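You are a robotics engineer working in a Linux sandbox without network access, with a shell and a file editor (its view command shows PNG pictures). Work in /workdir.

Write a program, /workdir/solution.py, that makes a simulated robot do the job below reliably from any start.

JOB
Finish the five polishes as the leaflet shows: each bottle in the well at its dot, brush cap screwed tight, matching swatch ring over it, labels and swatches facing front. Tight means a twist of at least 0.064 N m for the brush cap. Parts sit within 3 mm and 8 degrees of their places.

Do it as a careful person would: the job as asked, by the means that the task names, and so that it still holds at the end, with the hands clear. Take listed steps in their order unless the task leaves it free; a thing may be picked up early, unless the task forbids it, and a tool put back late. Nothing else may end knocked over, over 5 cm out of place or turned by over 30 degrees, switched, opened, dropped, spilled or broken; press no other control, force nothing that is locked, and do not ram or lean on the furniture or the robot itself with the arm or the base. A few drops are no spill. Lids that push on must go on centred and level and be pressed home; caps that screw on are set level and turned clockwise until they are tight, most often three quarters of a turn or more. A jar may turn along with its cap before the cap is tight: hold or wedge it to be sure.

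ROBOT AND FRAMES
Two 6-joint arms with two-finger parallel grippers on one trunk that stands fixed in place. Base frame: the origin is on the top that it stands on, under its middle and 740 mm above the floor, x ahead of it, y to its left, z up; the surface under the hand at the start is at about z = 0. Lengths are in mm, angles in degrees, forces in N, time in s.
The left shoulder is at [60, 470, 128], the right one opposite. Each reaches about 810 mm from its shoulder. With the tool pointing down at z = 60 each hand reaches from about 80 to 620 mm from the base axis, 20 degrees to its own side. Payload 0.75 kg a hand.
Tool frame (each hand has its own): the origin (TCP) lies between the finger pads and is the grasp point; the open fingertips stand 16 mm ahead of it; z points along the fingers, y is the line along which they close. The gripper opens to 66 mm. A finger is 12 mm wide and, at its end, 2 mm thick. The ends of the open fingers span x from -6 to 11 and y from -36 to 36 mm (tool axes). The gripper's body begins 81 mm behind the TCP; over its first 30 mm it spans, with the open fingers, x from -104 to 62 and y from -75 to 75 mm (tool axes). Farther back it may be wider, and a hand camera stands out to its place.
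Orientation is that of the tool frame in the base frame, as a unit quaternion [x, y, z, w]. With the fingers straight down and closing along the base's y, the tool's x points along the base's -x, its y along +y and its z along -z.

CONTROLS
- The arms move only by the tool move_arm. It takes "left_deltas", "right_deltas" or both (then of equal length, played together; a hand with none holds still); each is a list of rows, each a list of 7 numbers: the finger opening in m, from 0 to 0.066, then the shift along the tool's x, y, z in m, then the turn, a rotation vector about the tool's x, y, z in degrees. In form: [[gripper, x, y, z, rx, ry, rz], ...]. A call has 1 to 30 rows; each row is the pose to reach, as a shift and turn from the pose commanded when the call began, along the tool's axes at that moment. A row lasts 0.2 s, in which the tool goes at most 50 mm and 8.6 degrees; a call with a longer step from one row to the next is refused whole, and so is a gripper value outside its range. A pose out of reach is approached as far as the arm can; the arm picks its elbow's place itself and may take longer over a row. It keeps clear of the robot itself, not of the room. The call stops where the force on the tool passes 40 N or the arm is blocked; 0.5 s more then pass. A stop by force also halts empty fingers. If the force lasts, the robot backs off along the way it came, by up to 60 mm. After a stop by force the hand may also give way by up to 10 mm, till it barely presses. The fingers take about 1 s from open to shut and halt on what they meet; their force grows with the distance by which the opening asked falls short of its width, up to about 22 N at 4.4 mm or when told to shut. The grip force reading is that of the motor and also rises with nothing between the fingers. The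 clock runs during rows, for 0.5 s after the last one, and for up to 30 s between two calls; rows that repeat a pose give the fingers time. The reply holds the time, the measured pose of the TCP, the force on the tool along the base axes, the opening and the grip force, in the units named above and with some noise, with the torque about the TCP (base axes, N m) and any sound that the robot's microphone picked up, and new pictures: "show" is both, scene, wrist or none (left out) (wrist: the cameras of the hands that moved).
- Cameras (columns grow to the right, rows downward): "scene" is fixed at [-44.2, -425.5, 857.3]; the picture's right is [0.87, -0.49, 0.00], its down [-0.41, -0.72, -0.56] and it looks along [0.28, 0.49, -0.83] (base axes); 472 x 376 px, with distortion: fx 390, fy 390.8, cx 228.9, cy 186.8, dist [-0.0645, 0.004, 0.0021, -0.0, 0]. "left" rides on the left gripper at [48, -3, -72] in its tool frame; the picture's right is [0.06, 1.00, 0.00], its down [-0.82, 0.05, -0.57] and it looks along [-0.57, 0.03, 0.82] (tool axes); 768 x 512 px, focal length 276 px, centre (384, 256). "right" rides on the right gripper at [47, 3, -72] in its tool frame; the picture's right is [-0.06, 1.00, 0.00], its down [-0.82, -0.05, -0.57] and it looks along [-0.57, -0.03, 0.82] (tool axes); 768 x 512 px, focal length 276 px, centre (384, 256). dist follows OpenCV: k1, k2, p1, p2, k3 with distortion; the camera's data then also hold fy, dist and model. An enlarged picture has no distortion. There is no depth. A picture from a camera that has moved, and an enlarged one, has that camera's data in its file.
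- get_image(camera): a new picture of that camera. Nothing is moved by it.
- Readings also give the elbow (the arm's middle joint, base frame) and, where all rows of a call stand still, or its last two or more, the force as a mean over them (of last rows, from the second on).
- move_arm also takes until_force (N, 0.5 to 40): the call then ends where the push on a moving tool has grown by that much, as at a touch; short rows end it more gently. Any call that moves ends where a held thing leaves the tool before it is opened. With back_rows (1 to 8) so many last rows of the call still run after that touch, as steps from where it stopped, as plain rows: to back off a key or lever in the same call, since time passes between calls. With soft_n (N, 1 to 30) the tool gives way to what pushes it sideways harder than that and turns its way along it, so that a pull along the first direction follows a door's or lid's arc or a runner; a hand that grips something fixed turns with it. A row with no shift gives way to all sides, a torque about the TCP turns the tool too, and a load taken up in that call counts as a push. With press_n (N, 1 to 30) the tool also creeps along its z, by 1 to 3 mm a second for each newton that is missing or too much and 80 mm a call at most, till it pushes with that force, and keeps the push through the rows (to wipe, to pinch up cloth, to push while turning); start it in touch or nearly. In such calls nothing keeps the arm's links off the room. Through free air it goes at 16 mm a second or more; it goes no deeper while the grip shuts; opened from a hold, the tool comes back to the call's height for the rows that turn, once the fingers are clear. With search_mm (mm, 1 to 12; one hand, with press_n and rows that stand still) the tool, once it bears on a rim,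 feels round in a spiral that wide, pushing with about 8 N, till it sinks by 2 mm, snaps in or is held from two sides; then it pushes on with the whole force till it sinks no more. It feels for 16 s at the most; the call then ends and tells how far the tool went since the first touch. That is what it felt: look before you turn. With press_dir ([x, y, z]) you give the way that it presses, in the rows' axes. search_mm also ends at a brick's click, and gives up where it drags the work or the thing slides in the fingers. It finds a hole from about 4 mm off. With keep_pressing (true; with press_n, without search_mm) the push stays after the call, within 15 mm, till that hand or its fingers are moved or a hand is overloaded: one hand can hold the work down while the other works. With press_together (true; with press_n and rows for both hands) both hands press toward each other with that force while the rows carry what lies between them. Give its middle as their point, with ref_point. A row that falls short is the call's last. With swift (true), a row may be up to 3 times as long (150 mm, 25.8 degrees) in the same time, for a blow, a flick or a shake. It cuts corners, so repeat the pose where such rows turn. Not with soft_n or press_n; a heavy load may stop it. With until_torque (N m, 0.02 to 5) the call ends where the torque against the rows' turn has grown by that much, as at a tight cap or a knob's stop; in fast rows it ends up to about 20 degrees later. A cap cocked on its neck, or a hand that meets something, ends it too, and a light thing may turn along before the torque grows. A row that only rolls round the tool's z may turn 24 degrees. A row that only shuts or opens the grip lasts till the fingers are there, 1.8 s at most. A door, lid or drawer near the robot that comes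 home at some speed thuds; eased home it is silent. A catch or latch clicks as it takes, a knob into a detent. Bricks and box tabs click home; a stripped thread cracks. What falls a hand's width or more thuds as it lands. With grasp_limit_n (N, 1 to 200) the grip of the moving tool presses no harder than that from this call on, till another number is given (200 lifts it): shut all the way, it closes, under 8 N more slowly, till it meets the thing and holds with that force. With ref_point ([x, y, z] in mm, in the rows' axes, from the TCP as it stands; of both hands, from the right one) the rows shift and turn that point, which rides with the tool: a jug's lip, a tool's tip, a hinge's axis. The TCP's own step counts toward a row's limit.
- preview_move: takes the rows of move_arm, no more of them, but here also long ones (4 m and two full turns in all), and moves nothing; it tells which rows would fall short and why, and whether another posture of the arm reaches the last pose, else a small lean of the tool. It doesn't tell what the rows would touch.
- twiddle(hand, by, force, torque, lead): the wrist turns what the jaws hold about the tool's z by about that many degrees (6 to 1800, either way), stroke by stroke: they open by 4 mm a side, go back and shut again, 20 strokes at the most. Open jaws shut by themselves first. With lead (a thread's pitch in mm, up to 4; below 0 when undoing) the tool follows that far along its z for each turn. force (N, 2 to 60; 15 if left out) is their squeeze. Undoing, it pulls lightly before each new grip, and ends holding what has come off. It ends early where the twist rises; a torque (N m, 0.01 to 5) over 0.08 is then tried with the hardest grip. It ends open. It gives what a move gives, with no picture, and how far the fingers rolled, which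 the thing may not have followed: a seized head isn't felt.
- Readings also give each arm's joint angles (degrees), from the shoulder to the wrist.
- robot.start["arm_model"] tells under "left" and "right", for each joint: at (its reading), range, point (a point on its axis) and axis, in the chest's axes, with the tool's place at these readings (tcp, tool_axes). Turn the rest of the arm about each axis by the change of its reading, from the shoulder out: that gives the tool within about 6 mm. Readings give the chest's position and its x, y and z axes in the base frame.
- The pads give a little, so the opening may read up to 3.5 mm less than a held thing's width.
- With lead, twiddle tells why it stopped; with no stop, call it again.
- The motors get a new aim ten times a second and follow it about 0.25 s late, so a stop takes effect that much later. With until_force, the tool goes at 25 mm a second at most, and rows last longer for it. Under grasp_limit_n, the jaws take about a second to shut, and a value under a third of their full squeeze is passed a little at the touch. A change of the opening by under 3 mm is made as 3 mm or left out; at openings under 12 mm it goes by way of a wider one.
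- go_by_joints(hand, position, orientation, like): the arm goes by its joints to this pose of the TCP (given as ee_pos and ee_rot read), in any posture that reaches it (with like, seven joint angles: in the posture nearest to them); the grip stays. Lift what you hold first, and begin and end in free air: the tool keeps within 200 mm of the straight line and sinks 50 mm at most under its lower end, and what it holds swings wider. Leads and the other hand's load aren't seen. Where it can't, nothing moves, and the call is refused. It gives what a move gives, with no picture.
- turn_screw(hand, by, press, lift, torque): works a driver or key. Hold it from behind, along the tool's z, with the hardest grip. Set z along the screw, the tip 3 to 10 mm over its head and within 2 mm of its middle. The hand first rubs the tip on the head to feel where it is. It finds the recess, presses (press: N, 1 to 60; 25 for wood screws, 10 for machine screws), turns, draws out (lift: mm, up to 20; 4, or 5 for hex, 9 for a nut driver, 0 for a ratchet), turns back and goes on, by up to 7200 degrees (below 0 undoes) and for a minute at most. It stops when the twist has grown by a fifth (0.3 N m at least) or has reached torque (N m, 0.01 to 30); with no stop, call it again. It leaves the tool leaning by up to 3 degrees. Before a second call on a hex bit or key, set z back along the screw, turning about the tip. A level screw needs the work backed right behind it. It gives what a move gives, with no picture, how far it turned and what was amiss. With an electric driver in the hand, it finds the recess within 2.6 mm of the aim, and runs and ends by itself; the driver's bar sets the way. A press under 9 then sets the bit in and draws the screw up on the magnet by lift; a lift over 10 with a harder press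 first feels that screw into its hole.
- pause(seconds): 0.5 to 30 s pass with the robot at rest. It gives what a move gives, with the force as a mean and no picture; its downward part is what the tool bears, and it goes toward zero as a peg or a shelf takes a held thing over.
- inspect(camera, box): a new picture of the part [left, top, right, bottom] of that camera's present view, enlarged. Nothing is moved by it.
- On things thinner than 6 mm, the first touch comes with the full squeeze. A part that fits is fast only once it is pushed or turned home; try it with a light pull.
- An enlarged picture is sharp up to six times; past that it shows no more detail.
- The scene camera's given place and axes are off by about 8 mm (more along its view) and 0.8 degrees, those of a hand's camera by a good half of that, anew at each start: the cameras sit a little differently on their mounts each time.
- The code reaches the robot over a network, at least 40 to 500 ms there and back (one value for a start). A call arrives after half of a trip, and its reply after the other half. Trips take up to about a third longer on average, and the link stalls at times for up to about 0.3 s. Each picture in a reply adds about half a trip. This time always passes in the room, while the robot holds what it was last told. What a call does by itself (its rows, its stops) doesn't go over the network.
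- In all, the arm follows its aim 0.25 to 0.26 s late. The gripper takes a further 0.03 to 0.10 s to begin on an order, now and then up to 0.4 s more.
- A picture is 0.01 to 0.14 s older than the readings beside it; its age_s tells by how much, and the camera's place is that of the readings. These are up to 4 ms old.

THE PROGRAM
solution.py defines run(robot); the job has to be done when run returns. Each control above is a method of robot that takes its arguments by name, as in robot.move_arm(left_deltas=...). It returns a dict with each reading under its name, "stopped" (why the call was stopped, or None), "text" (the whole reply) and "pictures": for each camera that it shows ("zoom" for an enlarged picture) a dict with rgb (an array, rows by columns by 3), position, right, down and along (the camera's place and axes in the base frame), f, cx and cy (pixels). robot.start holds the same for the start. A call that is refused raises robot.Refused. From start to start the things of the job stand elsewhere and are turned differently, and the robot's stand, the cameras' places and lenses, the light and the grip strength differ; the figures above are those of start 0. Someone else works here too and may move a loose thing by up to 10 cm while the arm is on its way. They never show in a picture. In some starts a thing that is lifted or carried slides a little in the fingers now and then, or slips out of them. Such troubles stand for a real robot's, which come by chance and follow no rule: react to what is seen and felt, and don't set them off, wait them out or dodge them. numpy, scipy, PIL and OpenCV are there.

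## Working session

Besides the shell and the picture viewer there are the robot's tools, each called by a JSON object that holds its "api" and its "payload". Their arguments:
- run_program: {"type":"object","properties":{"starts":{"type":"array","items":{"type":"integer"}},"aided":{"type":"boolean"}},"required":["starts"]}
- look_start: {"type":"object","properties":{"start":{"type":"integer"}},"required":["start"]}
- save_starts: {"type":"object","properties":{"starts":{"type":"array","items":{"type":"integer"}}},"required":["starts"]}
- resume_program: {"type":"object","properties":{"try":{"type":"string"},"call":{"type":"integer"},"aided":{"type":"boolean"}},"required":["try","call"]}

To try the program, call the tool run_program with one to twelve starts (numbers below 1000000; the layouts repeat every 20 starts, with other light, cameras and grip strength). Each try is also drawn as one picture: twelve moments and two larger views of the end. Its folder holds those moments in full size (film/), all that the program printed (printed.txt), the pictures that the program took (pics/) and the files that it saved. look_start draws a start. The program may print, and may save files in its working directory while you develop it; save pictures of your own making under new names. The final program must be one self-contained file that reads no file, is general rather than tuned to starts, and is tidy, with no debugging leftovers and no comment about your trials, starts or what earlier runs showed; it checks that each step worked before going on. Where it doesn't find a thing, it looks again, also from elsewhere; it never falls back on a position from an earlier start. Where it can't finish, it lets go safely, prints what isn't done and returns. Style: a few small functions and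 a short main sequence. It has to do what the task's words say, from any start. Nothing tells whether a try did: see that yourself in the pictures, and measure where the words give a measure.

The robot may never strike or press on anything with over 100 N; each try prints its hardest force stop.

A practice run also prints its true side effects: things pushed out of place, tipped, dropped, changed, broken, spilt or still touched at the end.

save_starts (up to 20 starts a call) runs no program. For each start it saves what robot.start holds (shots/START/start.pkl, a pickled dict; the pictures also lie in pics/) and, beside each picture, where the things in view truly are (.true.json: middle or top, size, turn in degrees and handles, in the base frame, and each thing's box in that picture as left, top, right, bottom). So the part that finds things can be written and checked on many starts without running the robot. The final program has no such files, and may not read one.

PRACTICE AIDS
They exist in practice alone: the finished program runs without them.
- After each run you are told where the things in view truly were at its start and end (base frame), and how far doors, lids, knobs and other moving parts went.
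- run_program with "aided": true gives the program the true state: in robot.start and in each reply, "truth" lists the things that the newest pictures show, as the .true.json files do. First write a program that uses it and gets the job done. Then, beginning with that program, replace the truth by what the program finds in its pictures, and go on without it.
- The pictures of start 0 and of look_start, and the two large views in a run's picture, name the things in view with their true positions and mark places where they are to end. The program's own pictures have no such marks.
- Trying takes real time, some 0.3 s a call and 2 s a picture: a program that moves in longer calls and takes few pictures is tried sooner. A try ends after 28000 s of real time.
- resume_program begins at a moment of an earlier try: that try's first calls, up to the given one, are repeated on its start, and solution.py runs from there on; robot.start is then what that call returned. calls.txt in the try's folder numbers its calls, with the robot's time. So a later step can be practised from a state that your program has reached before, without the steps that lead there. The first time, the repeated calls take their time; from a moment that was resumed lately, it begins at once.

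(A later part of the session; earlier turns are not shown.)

```bash
cd /workdir && cat src/e_job.py
```

```text
# ---------------------------------------------------------------- handling

def over(tool, height):
    """The tool's pose drawn up by this much in the plane between its fingers."""
    up = np.array([0, 0, 1]) - tool[2, 1] * tool[:3, 1]
    return frame(up / norm(up) * height) @ tool


def aside(tool, distance):
    """The tool's pose shifted toward its camera's side, by a distance that depends on its lean, given as {lean: mm}."""
    side = tool[:3, 0] * (1, 1, 0)
    return frame(side / norm(side) * np.interp(tilt_of(tool @ DOWN), list(distance), list(distance.values()))) @ tool


def holding(arm, part):
    return -3.7 < arm.gap - part.shape.width < 3


def see_in_hand(arm, view, floor=-np.inf):
    """Measures where the part now sits between the pads. What is under the floor is hidden."""
    part, expected, pad = arm.held, arm.carried, arm.pose @ frame(arm.held.shape.pad)
    if not holding(arm, part):
        raise Trouble(f"the {part} has slipped out")
    shape = HeldCap if part.shape is Cap else seen_as(part.shape, arm.hold @ DOWN)
    if shape is not HeldCap:
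        view = copy.copy(view)
        view.clear = np.pad(np.ones(np.subtract(view.clear.shape, 6), "f4"), 3)

    def fitted(guess):
        return refine(view, shape, guess, (2, .5, 2, .7, 2, 1.5), floor, 3, .2, pad)

    poses = [pad @ frame(turn=(0, pitch, 0)) @ inv(pad) @ expected for pitch in span(20, 2)]
    shifts = grid(span(8.4, .6), [0], span(9, .6)) @ pad[:3, :3].T
    still, slid = fitted(expected), fitted(match(view, shape, poses, shifts, floor=floor, least=.2))
    pose, fit = slid if slid[1] > still[1] + .05 else still
    pose = face_swatch(view, pose, view.paint(part.colour, 12)) if shape is Ring else pose
    DBG.fit(view, shape, pose, fit, floor)  #DBG
    DBG.note('in hand', part, still[1], slid[1], offset(expected, pose))  #DBG
    if fit > .5:
        arm.hold = inv(pose) @ arm.pose
    part.pose = arm.carried


def grab(bench, arm, part, hold):
    """Takes hold of the part, after a last look at it from just above."""
    arm.opening = Fingers.open
    for _ in range(2):
        bench.go(arm, over(part.tool(hold), 44))
        view, expected = arm.look(part.middle, 2), part.middle
        if not any(bench.see(view, part, reach, [turned(part.pose, expected, yaw) for yaw in (-7, 7)]) for reach in (8, 25)):
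            part.lose(expected)
            raise Trouble(f"the {part} is no longer where it was")
        if part in bench.bottles and norm(part.middle - expected) > 15:
            part.front_known = False
        if norm(part.middle - expected) < 9:
            break
    cost, tool = part.approach(arm, hold, bench.obstacles(part))
    if cost == np.inf:
        raise Trouble(f"there is no room for that grasp of the {part}")
    pinch(arm, part, tool, hold)
    arm.held, arm.hold = part, hold @ frame(offset(part.pose @ hold, arm.pose)[:3] * (1, 0, 1))


def pinch(arm, part, tool, hold):
    """Lowers the fingers round the part and shuts them."""
    arm.grip(part.opening)
    if norm(overhang(tool)) > .1:
        arm.shift(over(tool, 44))
    poise(arm, part, tool)
    if part.lies and part.shape is Cap:
        scoop(arm, tool, part.tool(hold))
    else:
        surround(arm, part, tool)
    arm.grip(0)
    DBG.note('gap', arm.gap, offset(tool, arm.pose))  #DBG
    if not holding(arm, part):
        raise Trouble(f"the fingers have missed the {part}")


def poise(arm, part, tool):
    """Lines the fingers up just over the part."""
    top = put(part.pose, part.shape.solids[0])[:, 2].max()
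    arm.settle(over(tool, top + 4 - put(tool, (0, 0, Fingers.tip))[2]), 1.5)


def surround(arm, part, tool):
    arm.shift(tool, 4)
    DBG.note('surround', (arm.pose - tool)[:3, 3])  #DBG
    if (arm.pose - tool)[2, 3] > 10:
        raise Trouble(f"the fingers have come down on the {part}")
    arm.settle(tool, 1)


def scoop(arm, tool, righted):
    """Goes down to the ground round a lying cap. A rolled hand then rights itself, which rolls the cap off the wall."""
    arm.shift(over(tool, -1), 3, touching=True)
    DBG.note('scoop', np.degrees(np.arcsin(tool[2, 1])), offset(tool, arm.pose), arm.reply[arm.side + '_force'])  #DBG
    DBG.peek(arm)  #DBG
    if norm(overhang(tool)) > .1:
        arm.opening = Cap.width + 3
        arm.shift(frame(35 * overhang(tool)) @ righted, 3, touching=True)
        DBG.note('swept', offset(frame(35 * overhang(tool)) @ righted, arm.pose), arm.reply[arm.side + '_force'])  #DBG
        DBG.peek(arm)  #DBG


def hover(bench, arm, goal, height, zoom=2):
    """Carries the part to a little over the goal, and gives a view of both."""
    distance = {0: -20, 35: 0} if arm.held.shape is Ring else {45: 0, 65: 36}
    bench.go(arm, aside(raised(goal @ arm.hold, height), distance))
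    view = arm.look(np.vstack([put(arm.pose, arm.load), put(goal, (0, 0, -25))]), zoom)
    see_in_hand(arm, view)
    return view


def lower(arm, goal, entry, end, tries=1, point=(0, 0, 0)):
    """Lowers the part to this end height over the goal. At the entry height that point of it has to slip in.

    Further tries aim a little beside the goal, first toward the shoulder, for the arm tends to reach too far.
    """
    tool, point = goal @ arm.hold, put(inv(arm.hold), point)
    inward = bearing(arm.chain.shoulder - goal[:3, 3]) + LUCK.uniform(-4, 4) * arm.doubt
    for k in range(tries):
        aim = frame(put(spin(inward + 120 * (k - 1)), (1.7 if k else 0, 0, 0))) @ tool
        arm.shift(raised(aim, entry + 4), 6)
        arm.settle(raised(aim, entry + 4), 1, point)
        trial = max(entry - 9, end)
        arm.shift(raised(aim, trial), 3, touching=True)
        DBG.note('lowered', trial, put(arm.pose, point) - put(raised(aim, trial), point), arm.reply[arm.side + '_force'])  #DBG
        if (put(arm.pose, point) - put(aim, point))[2] < max(trial, 0) + 5:
            if trial > end:
                arm.shift(raised(tool, end), 3, touching=True)
                DBG.note('lowered', end, put(arm.pose, point) - put(raised(tool, end), point), arm.reply[arm.side + '_force'])  #DBG
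            return
    raise Trouble(f"the {arm.held} does not go in")


def release(arm):
    """Lets go, draws back and gives a view of the part."""
    part, arm.held.pose = arm.held, arm.carried
    arm.grip(part.shape.width + 10)
    arm.held = None
    return step_back(arm, part)


def step_back(arm, part):
    above = arm.within_reach(raised(arm.pose, 44))
    arm.shift(above, 8)
    arm.opening = Fingers.open
    arm.shift(arm.within_reach(aside(arm.aloft(above, arm.load), {0: 30, 35: 0})), 8)
    return arm.look(part.middle, 2)


def set_down(bench, arm, place):
    part = arm.held
    hover(bench, arm, place, 15, 1.5)
    lower(arm, place, 0, -4)
    if not bench.see(release(arm), part, 8):
        part.lose(place[:3, 3])


def pick_up(bench, part, goals):
    """Lifts the part with the hand and grasp that take it to the goals most easily, or to a place on the way."""
    bench.search([part])
    if part.pose is None:
        raise Trouble(f"the {part} is nowhere to be seen")
    bench.read_label(part)
    cost, arm, hold = np.inf, None, None
    for ends in bench.stages(part, goals):
        cost, arm, hold = min((cost, arm, hold), bench.plan(part, ends), key=cost_of)
        if cost < 60:
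            break
    if arm is None:
        raise Trouble(f"neither hand can take the {part}")
    DBG.note('PLAN', part, len(ends), cost, arm.side, 'lean', tilt_of(hold @ DOWN), arm.joints(part.tool(hold)))  #DBG
    grab(bench, arm, part, hold)
    arm.shift(arm.within_reach(over(arm.pose, 35)), 6)
    return arm


def grasp_in_place(bench, part):
    _, arm, hold = bench.plan(part, [(0, part.pose)])
    if arm is None:
        raise Trouble(f"neither hand can take the {part}")
    return arm, hold


def next_stop(bench, arm, stages):
    """The easiest end for the held part in the first of these stages that the hand can reach, and that stage."""
    for ends in stages:
        cost, end = easiest_end(arm, arm.held.shape, arm.pose, arm.hold, ends, bench.obstacles())
        if end is not None:
            DBG.note('END', cost, end[:3, 3], tilt_of(end), arm.joints(end @ arm.hold))  #DBG
            return end, ends
    raise Trouble(f"the hand can take the {arm.held} nowhere")


def fetch(bench, part, goal):
    """Gets the part into a hand that can take it to the goal, by way of the table if need be.

    Gives the arm and the goal, which for a cap is turned to suit the hand.
    """
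    goals = [(0, goal @ spin(turn)) for turn in (Cap.turns if part.shape is Cap else [0])]
    for _ in range(5):
        arm = next((arm for arm in bench.arms if arm.held is part), None) or pick_up(bench, part, goals)
        end, stage = next_stop(bench, arm, bench.stages(part, goals))
        if stage is goals:
            return arm, end
        set_down(bench, arm, end)
    raise Trouble(f"the {part} can't be brought to its place")


def recover(bench):
    """Draws the hands up from whatever they touch, and notes what they have dropped."""
    for arm in bench.arms:
        if arm.held and not holding(arm, arm.held):
            arm.held.lose(arm.pose[:3, 3])
            arm.held = None
        if not arm.held and arm.gap < 40:
            arm.grip(arm.gap + 10)
        arm.shift(arm.within_reach(arm.aloft(arm.pose, arm.load)), 8)


def leave(bench, arm):
    """Lays down what the hand still holds, and parks it."""
    part = arm.held
    if part:
        stages = ([(0, place @ spin(turn)) for place in bench.free_places(part, tilt) for turn in part.shape.turns]
                  for tilt in ((90, 65, 0) if part.shape is Cap else (0, 90)))
        set_down(bench, arm, next_stop(bench, arm, stages)[0])
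    bench.park(arm)


# ---------------------------------------------------------------- the leaflet's steps

def require(bench, arm, seen):
    """A place in the rack that isn't seen where it was has moved with the rack."""
    if not seen:
        bench.move_rack(on_table(bench.search_rack(arm)[2]))
        raise Trouble("the rack is not as it was")


def confirmed(bench, polish, part, test, view=None):
    """Tells whether the part passes the test, in the view at hand or else in one from the front."""
    if view and test(bench, view, polish):
        return True
    view = bench.look_at_front(polish)
    if test(bench, view, polish):
        return True
    if not bench.see(view, part, 8):
        part.lose(part.middle)
    return False


def bottle_sits(bench, view, polish):
    """Tells whether the view shows the bottle down in its well, its label to the front."""
    bench.see_rack(view)
    if polish.bottle.shape is CappedBottle and label_share(view, bench.well(polish)) > .55 and cap_is_on(bench, view, polish):
        return True
    if not bench.see(view, polish.bottle, 8):
        return False
    bench.see_label(view, polish.bottle)
    DBG.note('BOTTLE', offset(bench.well(polish), polish.bottle.pose))  #DBG
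    miss = offset(bench.well(polish), polish.bottle.pose)
    return polish.bottle.front_known and (abs(miss) < (3.5, 3.5, 3.5, 4, 4, 7)).all()


def stand_bottle(bench, polish):
    bottle, depth = polish.bottle, Rack.half[2] - Rack.floor
    arm, goal = fetch(bench, bottle, level(bench.well(polish)))
    require(bench, arm, bench.see_rack(hover(bench, arm, goal, depth + 14, 1.3)) or arm.doubt > 0)
    lower(arm, level(bench.well(polish)), depth, -2, tries=4)
    if not confirmed(bench, polish, bottle, bottle_sits, release(arm)):
        raise Trouble("the bottle does not sit right in its well")


def mend(bench, polish):
    """After a mishap, stands the bottle anew if it has been knocked or turned. A cap that it wears goes along."""
    bottle, held = polish.bottle, [arm.held for arm in bench.arms if arm.held]
    if held and bottle not in held:
        return
    capped = bottle.shape is CappedBottle
    if held or bottle.pose is None or not confirmed(bench, polish, bottle, bottle_sits):
        if capped:
            polish.cap.lose(bench.well(polish)[:3, 3])
        stand_bottle(bench, polish)
    if capped and polish.cap.pose is None:
        polish.cap.pose = level(bench.well(polish, Bottle.height + 5))


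def see_neck(bench, view, polish):
    """The top of the neck, as it is unless the brush tips the bottle; None if the view doesn't show the bottle."""
    well, bottle = level(bench.well(polish)), polish.bottle
    last = frame((*np.clip(offset(well, bottle.pose)[:2], -8, 8), 0), (0, 0, np.clip(yaw_of(inv(well) @ bottle.pose), -5, 5)))
    bottle.pose = well @ last
    if not bench.see(view, bottle, 6, [well]):
        return None
    return put(level(bottle.pose) if tilt_of(bottle.pose) > 2 else bottle.pose, (0, 0, Bottle.neck))


def rim_height(bench, view, polish):
    """How high the cap's rim is over the bottle's shoulder; infinite unless the view shows the cap upright there."""
    bench.see_rack(view)
    polish.cap.pose = level(bench.well(polish, Bottle.height + 5))
    seen = bench.see(view, polish.cap, 10)
    DBG.note('RIM', offset(bench.well(polish, Bottle.height), polish.cap.pose), tilt_of(polish.cap.pose))  #DBG
    return offset(bench.well(polish, Bottle.height), polish.cap.pose)[2] if seen and tilt_of(polish.cap.pose) < 4 else np.inf


def cap_is_on(bench, view, polish):
    return rim_height(bench, view, polish) < Bottle.neck - Bottle.height - 1.5


def cap_is_down(bench, view, polish):
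    return rim_height(bench, view, polish) < 3.5


def neck_aim(view, neck, felt):
    """Where to set the cap next. The heights felt so far tell the neck's depth in the view; the aim spirals out."""
    ray = (neck - view.camera[:3, 3]) / norm(neck - view.camera[:3, 3])
    higher = np.clip(np.median(felt) - neck[2], -3, 3) if felt else 0
    spiral = put(spin(137.5 * len(felt)), (.3 * np.sqrt(max(len(felt) - 3, 0)), 0, 0))
    return neck + ray * higher * ray[2] / (ray[2] ** 2 + .1) + spiral


def peck(bench, arm, polish):
    """Sets the cap lightly on the neck, again and again, till it slips over it. Its brush is in the bottle.

    Once on, the cap holds the bottle and would lift it, so the hand rises only after a look or a clear miss.
    """
    felt = []
    for _ in range(40):
        view = arm.look(put(arm.carried, [(0, 0, -30), (0, 0, 15)]), 3)
        see_in_hand(arm, view, bench.well(polish, Bottle.neck)[2, 3])
        above = rim_over_shoulder(view, arm.carried, polish.colour) - (Bottle.neck - Bottle.height)
        DBG.note('hovering', above, 'tilt', tilt_of(arm.carried))  #DBG
        if above < -2.5:
            return
        if above < 3:
            arm.nod(9 - above)
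            continue
        neck = see_neck(bench, view, polish)
        if neck is None or norm((arm.carried[:3, 3] - neck)[:2]) > 5:
            raise Trouble("the brush has missed the bottle")
        if len(felt) == 14 or tilt_of(polish.bottle.pose) > 6:
            break
        aim = neck_aim(view, neck, felt)
        if tilt_of(arm.carried) > 2.5:
            arm.shift(frame(aim + (0, 0, 9), (0, 0, yaw_of(arm.carried))) @ arm.hold, 3)
        arm.line_up(inv(arm.hold)[:3, 3], aim)
        with suppress(Trouble):
            arm.nod(aim[2] - 6 - arm.carried[2, 3])
        felt.append(arm.carried[2, 3])
        DBG.note('PECK', len(felt), arm.carried[:3, 3] - aim, 'aim', aim - neck)  #DBG
        if felt[-1] < aim[2] - 3.3:
            return
        if felt[-1] > aim[2] - 1.2:
            arm.nod(9)
    raise Trouble("the cap does not slip over the neck")


def choose_cap(bench, polish):
    """The cap that is in a hand or on this bottle already, or else the free one that is easiest to take."""
    taken = [other.cap for other in bench.polishes if other is not polish]
    free = [cap for cap in bench.caps if cap not in taken]
    if all(cap.pose is None for cap in free):
        bench.search(free[:1])
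    free = [cap for cap in free if cap.pose is not None]
    if not free:
        raise Trouble("there is no cap to be seen")
    return min(free, key=lambda cap: (cap in bench.resting() and not on_neck(bench, polish, cap), cap.lies, -cap.pose[1, 3]))


def on_neck(bench, polish, cap):
    return cap in bench.resting() and norm(offset(bench.well(polish, Bottle.neck), cap.pose)[:3]) < 14


def seat_cap(bench, polish):
    cap = polish.cap = choose_cap(bench, polish)
    polish.bottle.shape = Bottle
    if on_neck(bench, polish, cap):
        arm, hold = grasp_in_place(bench, cap)
        grab(bench, arm, cap, hold)
    else:
        arm, goal = fetch(bench, cap, level(bench.well(polish, Bottle.neck)))
        neck = see_neck(bench, hover(bench, arm, goal, Cap.brush + 9, 2.5), polish)
        require(bench, arm, neck is not None)
        goal[:3, 3] = neck
        lower(arm, goal, Cap.brush, 10, point=(0, 0, -Cap.brush))
    peck(bench, arm, polish)
    arm.nod(min(bench.well(polish, Bottle.neck - 8)[2, 3] - arm.carried[2, 3], -1))
    polish.bottle.shape = CappedBottle
    if not confirmed(bench, polish, cap, cap_is_on, release(arm)):
        raise Trouble("the cap has not slipped over the neck")


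def tighten(arm, tool):
    """Turns the cap clockwise, stroke by stroke, till it twists back at the fingers. Tells whether it does."""
    for _ in range(4):
        arm.settle(tool, 2)
        arm.line_up((0, 0, 0), np.r_[tool[:2, 3], arm.pose[2, 3]])
        arm.grip(0, force=16)
        if abs(arm.gap - Cap.width) > 3.7:
            break
        gripped = offset(tool, arm.pose)[:3]  #DBG
        arm.relax()
        relaxed = offset(tool, arm.pose)[:3]  #DBG
        arm.roll(280, 10, until_torque=.09)
        DBG.note('stroke', bool(arm.reply['stopped']), arm.reply[arm.side + '_torque'][2], arm.q[5], arm.gap, gripped, relaxed, offset(tool, arm.pose)[:3])  #DBG
        tight = bool(arm.reply["stopped"]) and any(arm.roll(9, 3) > .095 for _ in range(3))
        DBG.note('  then', tight, arm.reply[arm.side + '_torque'][2], arm.q[5], arm.gap, offset(tool, arm.pose)[:3])  #DBG
        arm.grip(Cap.width + 9)
        if tight:
            return True
        arm.roll(arm.joints(tool)[5] - arm.q[5], 20)
    arm.grip(Cap.width + 9)
    return False


def screw_cap(bench, polish):
    if polish.fault and not confirmed(bench, polish, polish.cap, cap_is_on):
        seat_cap(bench, polish)
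    cap = polish.cap
    arm = min(bench.arms, key=lambda arm: norm(arm.chain.shoulder - cap.middle))

    def wound_back():
        tool = arm.within_reach(frame(cap.middle - (0, 0, Cap.height / 2)) @ grasp(Cap, 0, 0, (0, 0, 6)))
        return arm.posed(np.r_[arm.joints(tool)[:5], -150])

    arm.opening = Fingers.open
    bench.go(arm, raised(wound_back(), 42))
    require(bench, arm, bench.see(arm.look(cap.middle, 2.5), cap, 10))
    arm.grip(Cap.width + 20)
    poise(arm, cap, wound_back())
    surround(arm, cap, wound_back())
    polish.bottle.front_known = False
    tight = tighten(arm, wound_back())
    view = step_back(arm, cap)
    if not (tight and confirmed(bench, polish, cap, cap_is_down, view)):
        raise Trouble("the cap is not screwed down tight")
    if not confirmed(bench, polish, polish.bottle, bottle_sits):
        raise Trouble("the bottle has not stayed in its place")


def ring_goal(bench, polish):
    """The ring's place on the bottle's shoulder. Tightening has turned the bottle by the play that it has in its well."""
    return level(bench.well(polish, Bottle.height)) @ spin(-1.5)


def ring_is_on(bench, polish):
    """Looks from the front whether the ring lies on the bottle's shoulder, and notes how it is turned."""
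    view = bench.look_at_front(polish)
    bench.see_rack(view)
    goal = ring_goal(bench, polish)
    view = view.without([put(goal, Cap.body[Cap.body[:, 2] > 0])])
    pose, fit = track(view, Ring, view.paint(polish.colour, 12), [goal @ spin(turn) for turn in span(21, 7)], 2.5,
                      (2, 2, .5, .3, .3, 4), least=.3)
    white = sample(view.paint("white"), view.pixels(put(pose, grid((-11.2, 11.2), (-4, -2, 0, 2), [Ring.height])))).mean()
    DBG.note('RING', fit, white, offset(goal, pose))  #DBG
    if fit * min(1, 2 * white) < .5 or norm(offset(goal, pose)[:3]) > 4:
        return False
    polish.ring.pose = pose
    return True


def drop_ring(bench, polish):
    ring, cap = polish.ring, polish.cap
    arm, goal = fetch(bench, ring, ring_goal(bench, polish))
    require(bench, arm, bench.see(hover(bench, arm, goal, Cap.height + 13), cap))
    goal[:3, 3] = put(cap.pose, (0, 0, Cap.height)) - (0, 0, Cap.height + 1)
    lower(arm, goal, Cap.height + 1, -1, tries=3)
    release(arm)
    ring.lose(goal[:3, 3])


def turn_ring(bench, polish, angle):
    """Turns the ring clockwise where it lies. If lifted, it could jam on the cap and take the bottle along."""
    ring, cap = polish.ring, polish.cap
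    arm, hold = grasp_in_place(bench, ring)
    arm.opening = Fingers.open
    bench.go(arm, over(ring.pose @ hold, 44))
    require(bench, arm, bench.see(arm.look(cap.middle, 2), cap, 10))
    ring.pose[:2, 3] = cap.middle[:2]
    pinch(arm, ring, raised(ring.pose @ hold, 2), hold)
    arm.relax()
    arm.roll(angle, 3)
    DBG.note('turned', angle, offset(raised(ring.pose @ hold, 2), arm.pose))  #DBG
    DBG.peek(arm)  #DBG
    arm.grip(ring.opening)
    step_back(arm, ring)


def hang_ring(bench, polish):
    ring = polish.ring
    may_be_on = ring.pose is None or ring in bench.resting() and norm(offset(ring_goal(bench, polish), ring.pose)[:2]) < 20
    if not (may_be_on and ring_is_on(bench, polish)):
        drop_ring(bench, polish)
        if not ring_is_on(bench, polish):
            raise Trouble("the ring is not down on its bottle")
    for _ in range(3):
        angle = offset(ring_goal(bench, polish), ring.pose)[5]
        if abs(angle) < 4.5:
            return
        turn_ring(bench, polish, angle)
        if not ring_is_on(bench, polish):
            break
    raise Trouble("the swatch does not face the front")


def attempt(bench, step, polish):
    """Tries the step a few times, each time with more chance in the choice of ways. Tells whether it has worked."""
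    for doubt in (0, 0, 5, 10, 15):
        bench.left.doubt = bench.right.doubt = doubt
        try:
            if polish.fault:
                recover(bench)
            if polish.fault and step is not stand_bottle:
                mend(bench, polish)
            DBG.note('=====', step.__name__, polish.colour)  #DBG
            step(bench, polish)
            polish.fault = None
            return True
        except (Trouble, bench.left.robot.Refused) as trouble:
            polish.fault = str(trouble)
            DBG.note('TROUBLE', trouble)  #DBG
    clear_hands(bench)
    return False


def work_through(bench, step, polishes):
    """Does the step for each polish that is in order so far. One that it fails with is put off till after the others."""
    queue = [polish for polish in polishes if polish.fault is None]
    for _ in range(3):
        queue = [polish for polish in queue if not attempt(bench, step, polish)]


def clear_hands(bench):
    for arm in bench.arms:
        for _ in range(3):
            try:
                recover(bench)
                leave(bench, arm)
                break
            except (Trouble, arm.robot.Refused) as trouble:
                print(f"The {arm.side} hand is not clear yet: {trouble}")


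def run(robot):
    bench = Bench(robot)
    DBG.bench = bench  #DBG
    try:
        bench.calibrate(bench.right)
        bench.calibrate(bench.left)
        bench.note_leaflet()
        from_left = sorted(bench.polishes, key=lambda polish: -bench.well(polish)[1, 3])
        bench.search(bench.bottles)
        work_through(bench, stand_bottle, from_left[::-1])
        bench.search(bench.caps + bench.rings)
        bench.note_holder()
        work_through(bench, seat_cap, from_left)
        work_through(bench, screw_cap, from_left[::-1])
        work_through(bench, hang_ring, from_left)
    except (Trouble, robot.Refused) as trouble:
        print(f"The job is not done: {trouble}")
    clear_hands(bench)
    for polish in bench.polishes:
        if polish.fault:
            print(f"The {polish.colour} polish is not done: {polish.fault}")
```

```bash
cd /workdir && cat src/d_bench.py; cat src/z_dbg.py; cat build.sh; cat ed.py; cat tr.sh
```

```text
# ---------------------------------------------------------------- the bench and what stands on it

SURE = .6
LUCK = np.random.default_rng(0)


class Part:
    """A bottle, cap or ring. Its pose is None while it is still to be found."""

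    def __init__(self, shape, colour, near):
        self.shape, self.colour, self.pose, self.near = shape, colour, None, near
        self.astray, self.front_known = False, shape.name != "bottle"

    def __str__(self):
        return f"{self.colour} {self.shape.name}"

    @property
    def middle(self):
        return put(self.pose, (0, 0, self.shape.height / 2))

    @property
    def lies(self):
        return tilt_of(self.pose) > 45

    @property
    def opening(self):
        return self.shape.width + (8 if self.lies and self.shape is Cap else 12)

    def lose(self, near):
        self.pose, self.near, self.astray, self.front_known = None, near[:2], True, self.shape.name != "bottle"

    def holds(self):
        shape = self.shape
        if not self.lies:
            return [grasp(shape, turn, lean, shape.pad) for lean in shape.leans for turn in shape.turns]
        holds = [grasp(shape, turn, lean, (3, 0, 8)) for lean in shape.lying_leans for turn in (0, 90, 180, 270)]
        return [hold for hold in holds if tilt_of(self.pose @ hold @ DOWN) < 55 and abs((self.pose @ hold)[2, 1]) < .4]

    def tool(self, hold):
        """Where the tool goes to take the part. Beside a lying part the fingers stay above the ground."""
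        tool = self.pose @ hold
        sunk = self.middle[2] - self.shape.width / 2 - put(tool, Fingers.bulk(self.opening))[:, 2].min()
        return tool @ frame((0, 0, max(sunk, 0) / tool[2, 2])) if self.lies else tool

    def approach(self, arm, hold, boxes):
        """The easiest way to get the fingers round the part, as (cost, tool). Round a cap they may roll off a wall."""
        may_roll = self.lies and self.shape is Cap and tilt_of(self.pose @ hold @ DOWN) < 15
        tools = [self.tool(spin(roll) @ hold) for roll in ((0, 12, -12, 23, -23) if may_roll else [0])]
        tools = [frame(4 * overhang(tool)) @ tool for tool in tools]
        load = put(inv(hold), self.shape.corners)
        squeeze = 14 if may_roll else 3
        return min(((strain(arm, tool, self.opening, boxes, load, squeeze), tool) for tool in tools), key=cost_of)


class Polish:
    def __init__(self, index, colour):
        self.index, self.colour, self.fault = index, colour, None
        self.bottle, self.cap, self.ring = Part(Bottle, colour, (280, 310)), None, Part(Ring, colour, (280, -280))


def box(pose, corners):
    low, high = np.min(corners, axis=0), np.max(corners, axis=0)
    return inv(pose @ frame((low + high) / 2)), (high - low) / 2


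def cost_of(way):
    return way[0]


def overhang(tool):
    """The level way from the higher finger to the lower one, times the sine of the hand's roll."""
    return -tool[:3, 1] * (1, 1, 0) * tool[2, 1]


def grasp(shape, turn, lean, pad):
    """The tool's pose in the frame of the part that it holds. It leans toward the side of its camera."""
    tool = spin(turn) @ DOWN @ frame(turn=(0, -lean, 0)) @ frame(np.negative(pad))
    return raised(tool, shape.tips - put(tool, Fingers.corners(0)[1:3])[:, 2].min())


def strain(arm, tool, opening, boxes, load, squeeze=3):
    """What speaks against the hand's going there: tight joints, little room and a lean. Infinite if it can't."""
    leeway = arm.leeway(tool)
    leeway = leeway if leeway < 0 else min(leeway, arm.leeway(arm.aloft(tool, load)))
    if leeway < 0 or tilt_of(tool @ DOWN) > 70:
        return np.inf
    bulk = Fingers.bulk(opening)
    points = put(tool, bulk)
    room = (abs(points @ boxes[0][:, :3, :3].transpose(0, 2, 1) + boxes[0][:, None, :3, 3]) - boxes[1]).max(2).min()
    room = min(room, points[bulk[:, 2] < -40, 2].min() - BOARD)
    return np.inf if room < -squeeze else max(0, 14 - leeway) + 3 * max(0, 7 - room) + .2 * tilt_of(tool @ DOWN)


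def easiest_end(arm, shape, start, hold, goals, boxes):
    """Of the goals, given as (cost, pose), the one that is easiest to take a held part to."""
    load = put(inv(hold), shape.corners)
    ends = [(cost + strain(arm, goal @ hold, shape.width + 8, boxes, load) + arm.doubt * LUCK.random()
             + abs(arm.joints(goal @ hold)[5] - arm.joints(start)[5]) / 90, goal) for cost, goal in goals]
    for cost, goal in sorted(ends, key=cost_of)[:3]:
        if cost < np.inf and arm.journey(start, goal @ hold, load) is not None:
            return cost, goal
    return np.inf, None


class Bench:
    """What is known of the table, and the ways to look at it."""

    def __init__(self, robot):
        self.rack, self.fixtures = None, []
        self.left, self.right = self.arms = Arm(robot, "left", self.headroom), Arm(robot, "right", self.headroom)
        self.polishes = [Polish(index, colour) for index, colour in enumerate(Rack.colours)]
        self.bottles = [polish.bottle for polish in self.polishes]
        self.rings = [polish.ring for polish in self.polishes]
        self.caps = [Part(Cap, "gold", (280, -280)) for _ in self.polishes]
        self.parts = self.bottles + self.caps + self.rings

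    def well(self, polish, height=0):
        return self.rack @ frame(Rack.wells[polish.index] + (0, 0, height))

    def resting(self):
        return [part for part in self.parts if part.pose is not None and part not in (self.left.held, self.right.held)]

    def headroom(self):
        tops = [part.pose[2, 3] + part.shape.corners[:, 2].max() for part in self.resting()]
        return max([60, *tops]) + 13

    def obstacles(self, apart_from=None):
        """Boxes round the camera pole, the arms' stands and everything seen."""
        boxes = [box(np.eye(4), [(-45, -45, 0), (45, 45, 900)]), *self.fixtures]
        boxes += [box(frame(arm.chain.shoulder), [(-60, -60, -130), (60, 60, 60)]) for arm in self.arms]
        if self.rack is not None:
            boxes.append(box(self.rack, [Rack.half * (-1, -1, 0), Rack.half]))
        boxes += [box(part.pose, solid) for part in self.resting() if part is not apart_from for solid in part.shape.solids]
        return np.array([into for into, _ in boxes]), np.array([[half] for _, half in boxes])

    def plan(self, part, goals):
        """The easiest grasp that takes the part to one of the goals, as (cost, arm, hold)."""
        boxes, best = self.obstacles(part), (np.inf, None, None)
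        picks = [(part.approach(arm, hold, boxes)[0] + arm.doubt * LUCK.random(), arm, hold)
                 for arm in self.arms for hold in part.holds()]
        for cost, arm, hold in sorted(picks, key=cost_of):
            if cost + (0 if part.lies else .2 * tilt_of(hold @ DOWN)) + 1 < best[0]:
                cost += easiest_end(arm, part.shape, part.tool(hold), hold, goals, boxes)[0]
                best = min(best, (cost, arm, hold), key=cost_of)
        return best

    def free_places(self, part, tilt):
        """Poses in which the part, tilted by so much, has the table to itself; the nearest come first."""
        intos, halves = self.obstacles(part)
        stance = lying(0, tilt) @ frame(-part.shape.corners.mean(0))
        stance = raised(stance, -put(stance, part.shape.corners)[:, 2].min())
        spots = sorted(grid((130, 185), (0, -70, 70, -150, 150), [0]), key=lambda spot: norm(spot - part.middle))
        return [frame(spot, (0, 0, yaw)) @ stance for spot in spots for yaw in range(0, 360, 45 if tilt else 90)
                if (abs(intos @ (*spot, 1))[:, :3] - halves[:, 0]).max(1).min() > 38]

    def stages(self, part, goals):
        """The goals; then places to stand the part on the way there; then places to lay it on the way to those."""
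        yield goals if part.front_known else []
        for tilt in {"bottle": (0, 90), "cap": (90,), "ring": (0,)}[part.shape.name]:
            there, places = copy.copy(part), []
            for there.pose in self.free_places(part, tilt)[:40]:
                places.append((min(self.plan(there, goals)[0], 200) + abs(there.pose[1, 3]) / 15, there.pose))
            yield places
            goals = places

    def park(self, arm):
        rest = frame((250, 400 * arm.sign, 210)) @ DOWN
        if norm((arm.pose - rest)[:3, 3]) > 30:
            arm.travel(rest)

    def go(self, arm, tool):
        """Takes the arm there, once the other one is out of its way."""
        other = self.right if arm is self.left else self.left
        if other.pose[1, 3] * other.sign < 290 or norm((other.pose - tool)[:2, 3]) < 280:
            self.park(other)
        arm.travel(arm.within_reach(tool))

    def look_at(self, arm, point, height, yaws=(0, 45, -45, 90, -90), lean=0):
        """A view of the point from above, with the first of these yaws that the hand has room for; or None."""
        arm.opening = arm.opening if arm.held else Fingers.open
        for yaw in yaws:
            tool = frame(point, (0, 0, yaw)) @ DOWN @ frame(turn=(0, -lean, 0)) @ frame((0, 0, -height))
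            tool = arm.within_reach(arm.aloft(tool, arm.load))
            if strain(arm, tool, Fingers.open, self.obstacles(), arm.load) < 25 and arm.journey(arm.pose, tool, arm.load):
                self.go(arm, tool)
                return arm.look()
        return None

    def look_at_front(self, polish):
        """A close view of the polish, if possible from the side of the dots."""
        well = level(self.well(polish))
        arm = min(self.arms, key=lambda arm: norm(arm.chain.shoulder - well[:3, 3]))
        for yaw in (0, 25, -25, 50, -50, 90, -90, 180):
            side = well @ spin(90 + yaw)
            if self.look_at(arm, put(side, (-25, 0, 0)), 120, [yaw_of(side)]):
                return arm.look(put(well, (0, 0, Bottle.neck)), 2.5)
        raise Trouble("the hand can't get a view of the polish")

    def unhidden(self, view, part=None):
        """The view less the known parts, or less those that are nearer than this part."""
        def distance(other):
            return norm(put(other.pose, (0, 0, other.shape.height)) - view.camera[:3, 3])

        others = [other for other in self.parts if other.pose is not None and other is not part
                  and (part is None or distance(other) < distance(part))]
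        return view.without(put(other.pose, solid) for other in others for solid in other.shape.solids
                            if view.scale(other.middle) < view.focal / 30)

    def see(self, view, part, reach=5, poses=()):
        """Updates the part's pose from the view. Tells whether it is still about where it was.

        A cap's colour counts for less under a swatch, which it mirrors.
        """
        in_rack = (abs(put(inv(self.rack), part.pose[:3, 3])) < Rack.half + 40).all() and not part.lies
        under_swatch = any(arm.held in self.rings for arm in self.arms)
        paint = view.paint(part.colour, 25 * under_swatch if part.shape is Cap else 12)
        pose, fit = track(self.unhidden(view, part), part.shape, paint, [part.pose, *poses], reach,
                          LOOSE if in_rack else STANDING, Rack.half[2] + 1 if in_rack else -np.inf, .3)
        DBG.note('see', part, fit, offset(part.pose, pose))  #DBG
        part.pose = pose if fit > .45 else part.pose
        return fit > .45

    def see_label(self, view, bottle):
        """Turns the bottle's pose so that its front is the face that shows the label, if one does."""
        for turn in () if bottle.lies else (0, 90, 180, 270):
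            if label_share(self.unhidden(view, bottle), bottle.pose @ spin(turn)) > .55:
                bottle.pose, bottle.front_known = bottle.pose @ spin(turn), True
                return

    def see_rack(self, view):
        """Updates the rack's pose from the view. Tells whether it is still about where it was."""
        view = self.unhidden(view)
        pose = match(view, Rack, [self.rack @ spin(a) for a in span(2, 1)], grid(span(7, .7), span(7, .7), [0]))
        pose, fit = refine(view, Rack, pose, (3, 3, 2, .5, .5, 2), least=.13)
        DBG.fit(view, Rack, pose, fit, -9)  #DBG
        DBG.note('see rack', fit, offset(self.rack, pose))  #DBG
        if fit > .5:
            self.move_rack(pose)
        return fit > .5

    def move_rack(self, pose):
        """Enters the rack's new pose. The parts that it holds go with it."""
        for part in self.resting():
            if (abs(put(inv(self.rack), part.pose[:3, 3]))[:2] < Rack.half[:2]).all():
                part.pose = level(pose) @ inv(level(self.rack)) @ part.pose
        self.rack = pose

    def search_rack(self, arm):
        """Looks over the middle of the table. Gives (joints, view, rack's pose)."""
        for y, x in grid((60, 150, 0), (280, 350, 210)):
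            view = self.look_at(arm, (x, y * arm.sign, 0), 260)
            rack, fit = spot_rack(self.unhidden(view)) if view else (None, 0)
            if fit > SURE:
                return arm.q, view, rack
        raise Trouble("the rack is nowhere to be seen")

    def calibrate(self, arm):
        """Looks at the rack from several sides, which tells where hand and camera truly are."""
        sightings = [self.search_rack(arm)]
        rack = sightings[0][2]
        near_end = min(put(rack, [(-45, 0, 0), (45, 0, 0)]), key=lambda point: -point[1] * arm.sign) * (1, 1, 0)
        for height, yaw, lean in ((150, 0, 0), (125, -55, 0), (140, 50, 0), (130, 0, 20), (180, -25, 10), (180, 25, 0)):
            view = self.look_at(arm, near_end + (12, 0, 0), height, [yaw * arm.sign], lean)
            if view:
                pose, fit = spot_rack(view)
                sightings.append((arm.q, view, pose if fit > .75 else None))
            if sum(pose is not None for _, _, pose in sightings) == 5:
                break
        rack = arm.calibrate(sightings)
        if self.rack is None or norm(offset(self.rack, rack) / (45, 45, 45, 6, 6, 6)) > 1:
            self.rack = rack
        arm.stand = self.rack @ inv(rack) @ arm.stand
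        DBG.note('calibrated', arm.side, len(sightings), arm.errors, (arm.mount - arm.given_mount)[:3, 3], offset(np.eye(4), arm.stand), rack[:2, 3], yaw_of(rack))  #DBG

    def search(self, parts):
        """Looks over the table till these parts are found, beginning where they are most likely to be."""
        missing = [part for part in parts if part.pose is None]
        if not missing:
            return
        near = np.add(missing[0].near, (-20, 0))
        others = sorted(grid((160, 260, 360), span(420, 140)), key=lambda point: norm(point - near))
        for x, y in [near, *others]:
            arm = self.left if y > 0 else self.right
            view = self.look_at(arm, (x, y, 0), 200)
            if view:
                self.note_parts(view, missing)
                for part in [part for part in missing if part.pose is None and (part.astray or part.shape is Cap)][:1]:
                    self.note_stray(arm, view, part)
            if all(part.pose is not None for part in parts):
                break
        for part in missing:
            part.astray = part.pose is None
        DBG.parts(parts)  #DBG

    def note_parts(self, view, parts):
        """Enters those of the missing parts that the view shows as they rest as a rule, and the labels that it shows."""
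        for part in parts:
            if part.pose is None and not part.astray:
                pose, fit = spot(self.unhidden(view), part.shape, part.colour, [part.shape.stance], STANDING, 10)
                DBG.note('spot', part, fit, pose is not None and pose[:3, 3])  #DBG
                part.pose = pose if fit > SURE else None
        for part in parts:
            if part.pose is not None and not part.front_known and self.see(view, part, 4):
                self.see_label(view, part)

    def spot_stray(self, arm, part, point, zoom):
        """The part's pose and fit in an enlarged view of the point, however it lies."""
        pose, fit = spot(self.unhidden(arm.look(point, zoom)), part.shape, part.colour, part.shape.fallen, FALLEN, 2)
        DBG.note('stray', part, zoom, fit, pose is not None and (pose[:3, 3].round(), round(tilt_of(pose)), round(bearing(pose[:3, 2]))))  #DBG
        return pose, fit

    def note_stray(self, arm, view, part):
        """Looks for the part among the patches of its colour, then at the likeliest from near by, along its length."""
        points = patches(self.unhidden(view), view.paint(part.colour), 25, part.shape.width)
        points = sorted(points, key=lambda point: norm(point[:2] - part.near))[:3]
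        pose, fit = max([self.spot_stray(arm, part, point, 4) for point in points], key=lambda hit: hit[1], default=(0, 0))
        if fit < .38:
            return
        middle = put(pose, (0, 0, part.shape.height / 2))
        along = (bearing(pose[:3, 2]) + 90) % 180 - 90 if tilt_of(pose) > 45 else 0
        if self.look_at(arm, middle * (1, 1, 0), 130, (along, along - 180, 0, 45, -45)):
            pose, fit = self.spot_stray(arm, part, middle, 2.5)
            part.pose = pose if fit > (.5 if part.shape is Cap else .58) else None
        if part.pose is not None and part.astray:
            view = arm.look()
            for other in self.resting():
                if other is not part and norm(other.middle - part.middle) < 60:
                    self.see(view, other, 8)

    def note_leaflet(self):
        """Looks for the leaflet behind the rack, which the hands have to keep clear of."""
        for x, y in grid((310, 260), (25, 100, -50)):
            view = self.look_at(self.left, (x, self.rack[1, 3] + y, 0), 260)
            pose, fit = spot_leaflet(view, self.rack) if view else (None, 0)
            DBG.note('leaflet', fit, view and pose[:3, 3])  #DBG
            if fit > .7:
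                self.fixtures.append(box(pose, Leaflet.corners))
                return

    def note_holder(self):
        """The block that the caps stand in runs along their row, and may go on for one more hole at either end."""
        row = sorted((cap.pose[:3, 3] * (1, 1, 0) for cap in self.caps if cap.pose is not None and not cap.lies),
                     key=lambda point: point[1])
        if len(row) > 1:
            along = frame(row[0], (0, 0, bearing(row[-1] - row[0])))
            self.fixtures.append(box(along, [(-66, -14.5, 0), (norm(row[-1] - row[0]) + 66, 14.5, HOLDER)]))

    def read_label(self, bottle):
        """Looks at the bottle's faces in turn till one shows the label."""
        arm = self.left if bottle.pose[1, 3] > 0 else self.right
        for yaw in sorted(yaw_of(bottle.pose) % 90 + np.arange(-180, 180, 90), key=lambda yaw: -abs(yaw)):
            if bottle.front_known or bottle.lies:
                return
            point = put(frame(bottle.pose[:3, 3], (0, 0, yaw)), (-25, 0, 0))
            view = self.look_at(arm, point, 115, (yaw, yaw + 30, yaw - 30))
            if view:
                self.note_parts(view, [other for other in self.bottles if other.pose is not None])


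import pickle, time, traceback
np.set_printoptions(precision=2, suppress=True, linewidth=200)
class DBG:
    f = open('log.txt', 'w'); views = []; moves = []; last = None; im = None; bench = None; t = 0; calls = 0; pecks = 0; sounds = []
    troubles = 0
    def note(*a):
        if a[0] == '=====' and DBG.troubles > 12: raise RuntimeError('enough troubles')
        DBG.troubles += a[0] == 'TROUBLE'
        print('%4.0f c%d v%d' % (DBG.t, DBG.calls, len(DBG.views) - 1), *[('%.2f' % x if isinstance(x, (float, np.floating)) else x) for x in a], file=DBG.f, flush=True)
    def parts(ps):
        for p in ps: DBG.note(' ', p, None if p.pose is None else (p.pose[:3, 3].round(), round(yaw_of(p.pose)), round(tilt_of(p.pose)), p.front_known))
    def move(arm, before, aim, aims, q, touching):
        DBG.moves.append(dict(side=arm.side, before=before, aim=aim, aims=np.array(aims[-2:]), n=len(aims), goal=q, q=arm.q, touching=touching, t=DBG.t, stopped=arm.reply['stopped'], load=arm.held is not None, F=arm.reply[arm.side + '_force'], trim=arm.trim.copy()))
        if arm.reply['stopped']: DBG.note('STOPPED', arm.side, arm.reply['stopped'])
    def flush():
        if DBG.last is not None: cv2.imwrite('v%03d.jpg' % (len(DBG.views) - 1), DBG.im, [cv2.IMWRITE_JPEG_QUALITY, 85])
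    def view(arm, view, picture):
        DBG.flush(); DBG.last = view.rgb; DBG.im = view.rgb[..., ::-1].copy(); b = DBG.bench
        DBG.views.append(dict(side=arm.side, camera=view.camera, tool=arm.pose, gap=arm.gap, call=DBG.calls, q=arm.q, zoom=view.zoom, lens={k: picture[k] for k in ('f', 'cx', 'cy')}, hold=arm.hold,
            held=arm.held and b.parts.index(arm.held), rack=b.rack, parts=[None if p.pose is None else p.pose.copy() for p in b.parts]))
    def fit(view, shape, pose, fit, floor):
        if view.rgb is not DBG.last or fit < .3: return
        uv = view.trace(pose, visible_edges(view, shape, pose, floor))[0]
        for u in uv[(sample(view.clear, uv) > .5)]: cv2.circle(DBG.im, tuple(int(a * 8) for a in u), 7, (0, 255, 0) if fit > .55 else (255, 128, 0), -1, cv2.LINE_AA, 3)
    def peek(arm):
        q = arm.q; arm.look(arm.pose[:3, 3], 1.5); arm.q = q
class Counted:
    def __init__(s, r): s.r = r; s.start = r.start; s.Refused = r.Refused
    def __getattr__(s, n):
        def call(**k):
            out = getattr(s.r, n)(**k); DBG.calls += 1; DBG.t = out.get('t', DBG.t)
            for l in out.get('text', '').split('\n'):
                if any(w in l for w in ('sound', 'heard', 'thud', 'crack', 'click', 'out of reach', 'short')): DBG.note('TEXT', l[:160])
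            return out
        return call
_run = run
def run(robot):
    try: _run(Counted(robot))
    except Exception: DBG.note(traceback.format_exc()); print(traceback.format_exc()[-600:])
    DBG.flush(); DBG.note('FINISHED cpu', time.process_time()); pickle.dump(dict(views=DBG.views, moves=DBG.moves), open('log.pkl', 'wb'))
#!/bin/bash
cd /workdir
if [ "$1" = final ]; then cat src/[a-e]_*.py | grep -v '#DBG' > solution.py; else cat src/[a-e]_*.py src/z_dbg.py > solution.py; fi
python3 -m py_compile solution.py
def sub(p,a,b):
    p='/workdir/'+p if '/' in p or p.endswith('.py') else '/workdir/src/'+{'a':'a_shapes','b':'b_vision','c':'c_arm','d':'d_bench','e':'e_job','z':'z_dbg'}[p]+'.py'
    s=open(p).read(); assert s.count(a)==1,(p,a,s.count(a)); open(p,'w').write(s.replace(a,b))

def between(f,a,b,new):
    p='/workdir/src/'+{'a':'a_shapes','b':'b_vision','c':'c_arm','d':'d_bench','e':'e_job','z':'z_dbg'}[f]+'.py'
    s=open(p).read(); assert s.count(a)==1,(a,s.count(a)); i=s.index(a); j=s.index(b,i+1) if b else len(s)
    open(p,'w').write(s[:i]+new+s[j:])
#!/bin/bash
# first troubles per step
for d in runs/$1_start*; do echo "== ${d##*start}"; grep -E "=====|TROUBLE" $d/log.txt | awk '/=====/{s=$5" "$6; next} {t=$0; sub(/^.*TROUBLE /,"",t); t=substr(t,1,60); k=s": "t; if(!(k in n)){o[++m]=k; f[k]=$1" "$3}; n[k]++} END{for(i=1;i<=m;i++) print "  "f[o[i]], o[i], "x"n[o[i]]}' | head -${2:-7}; done
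```

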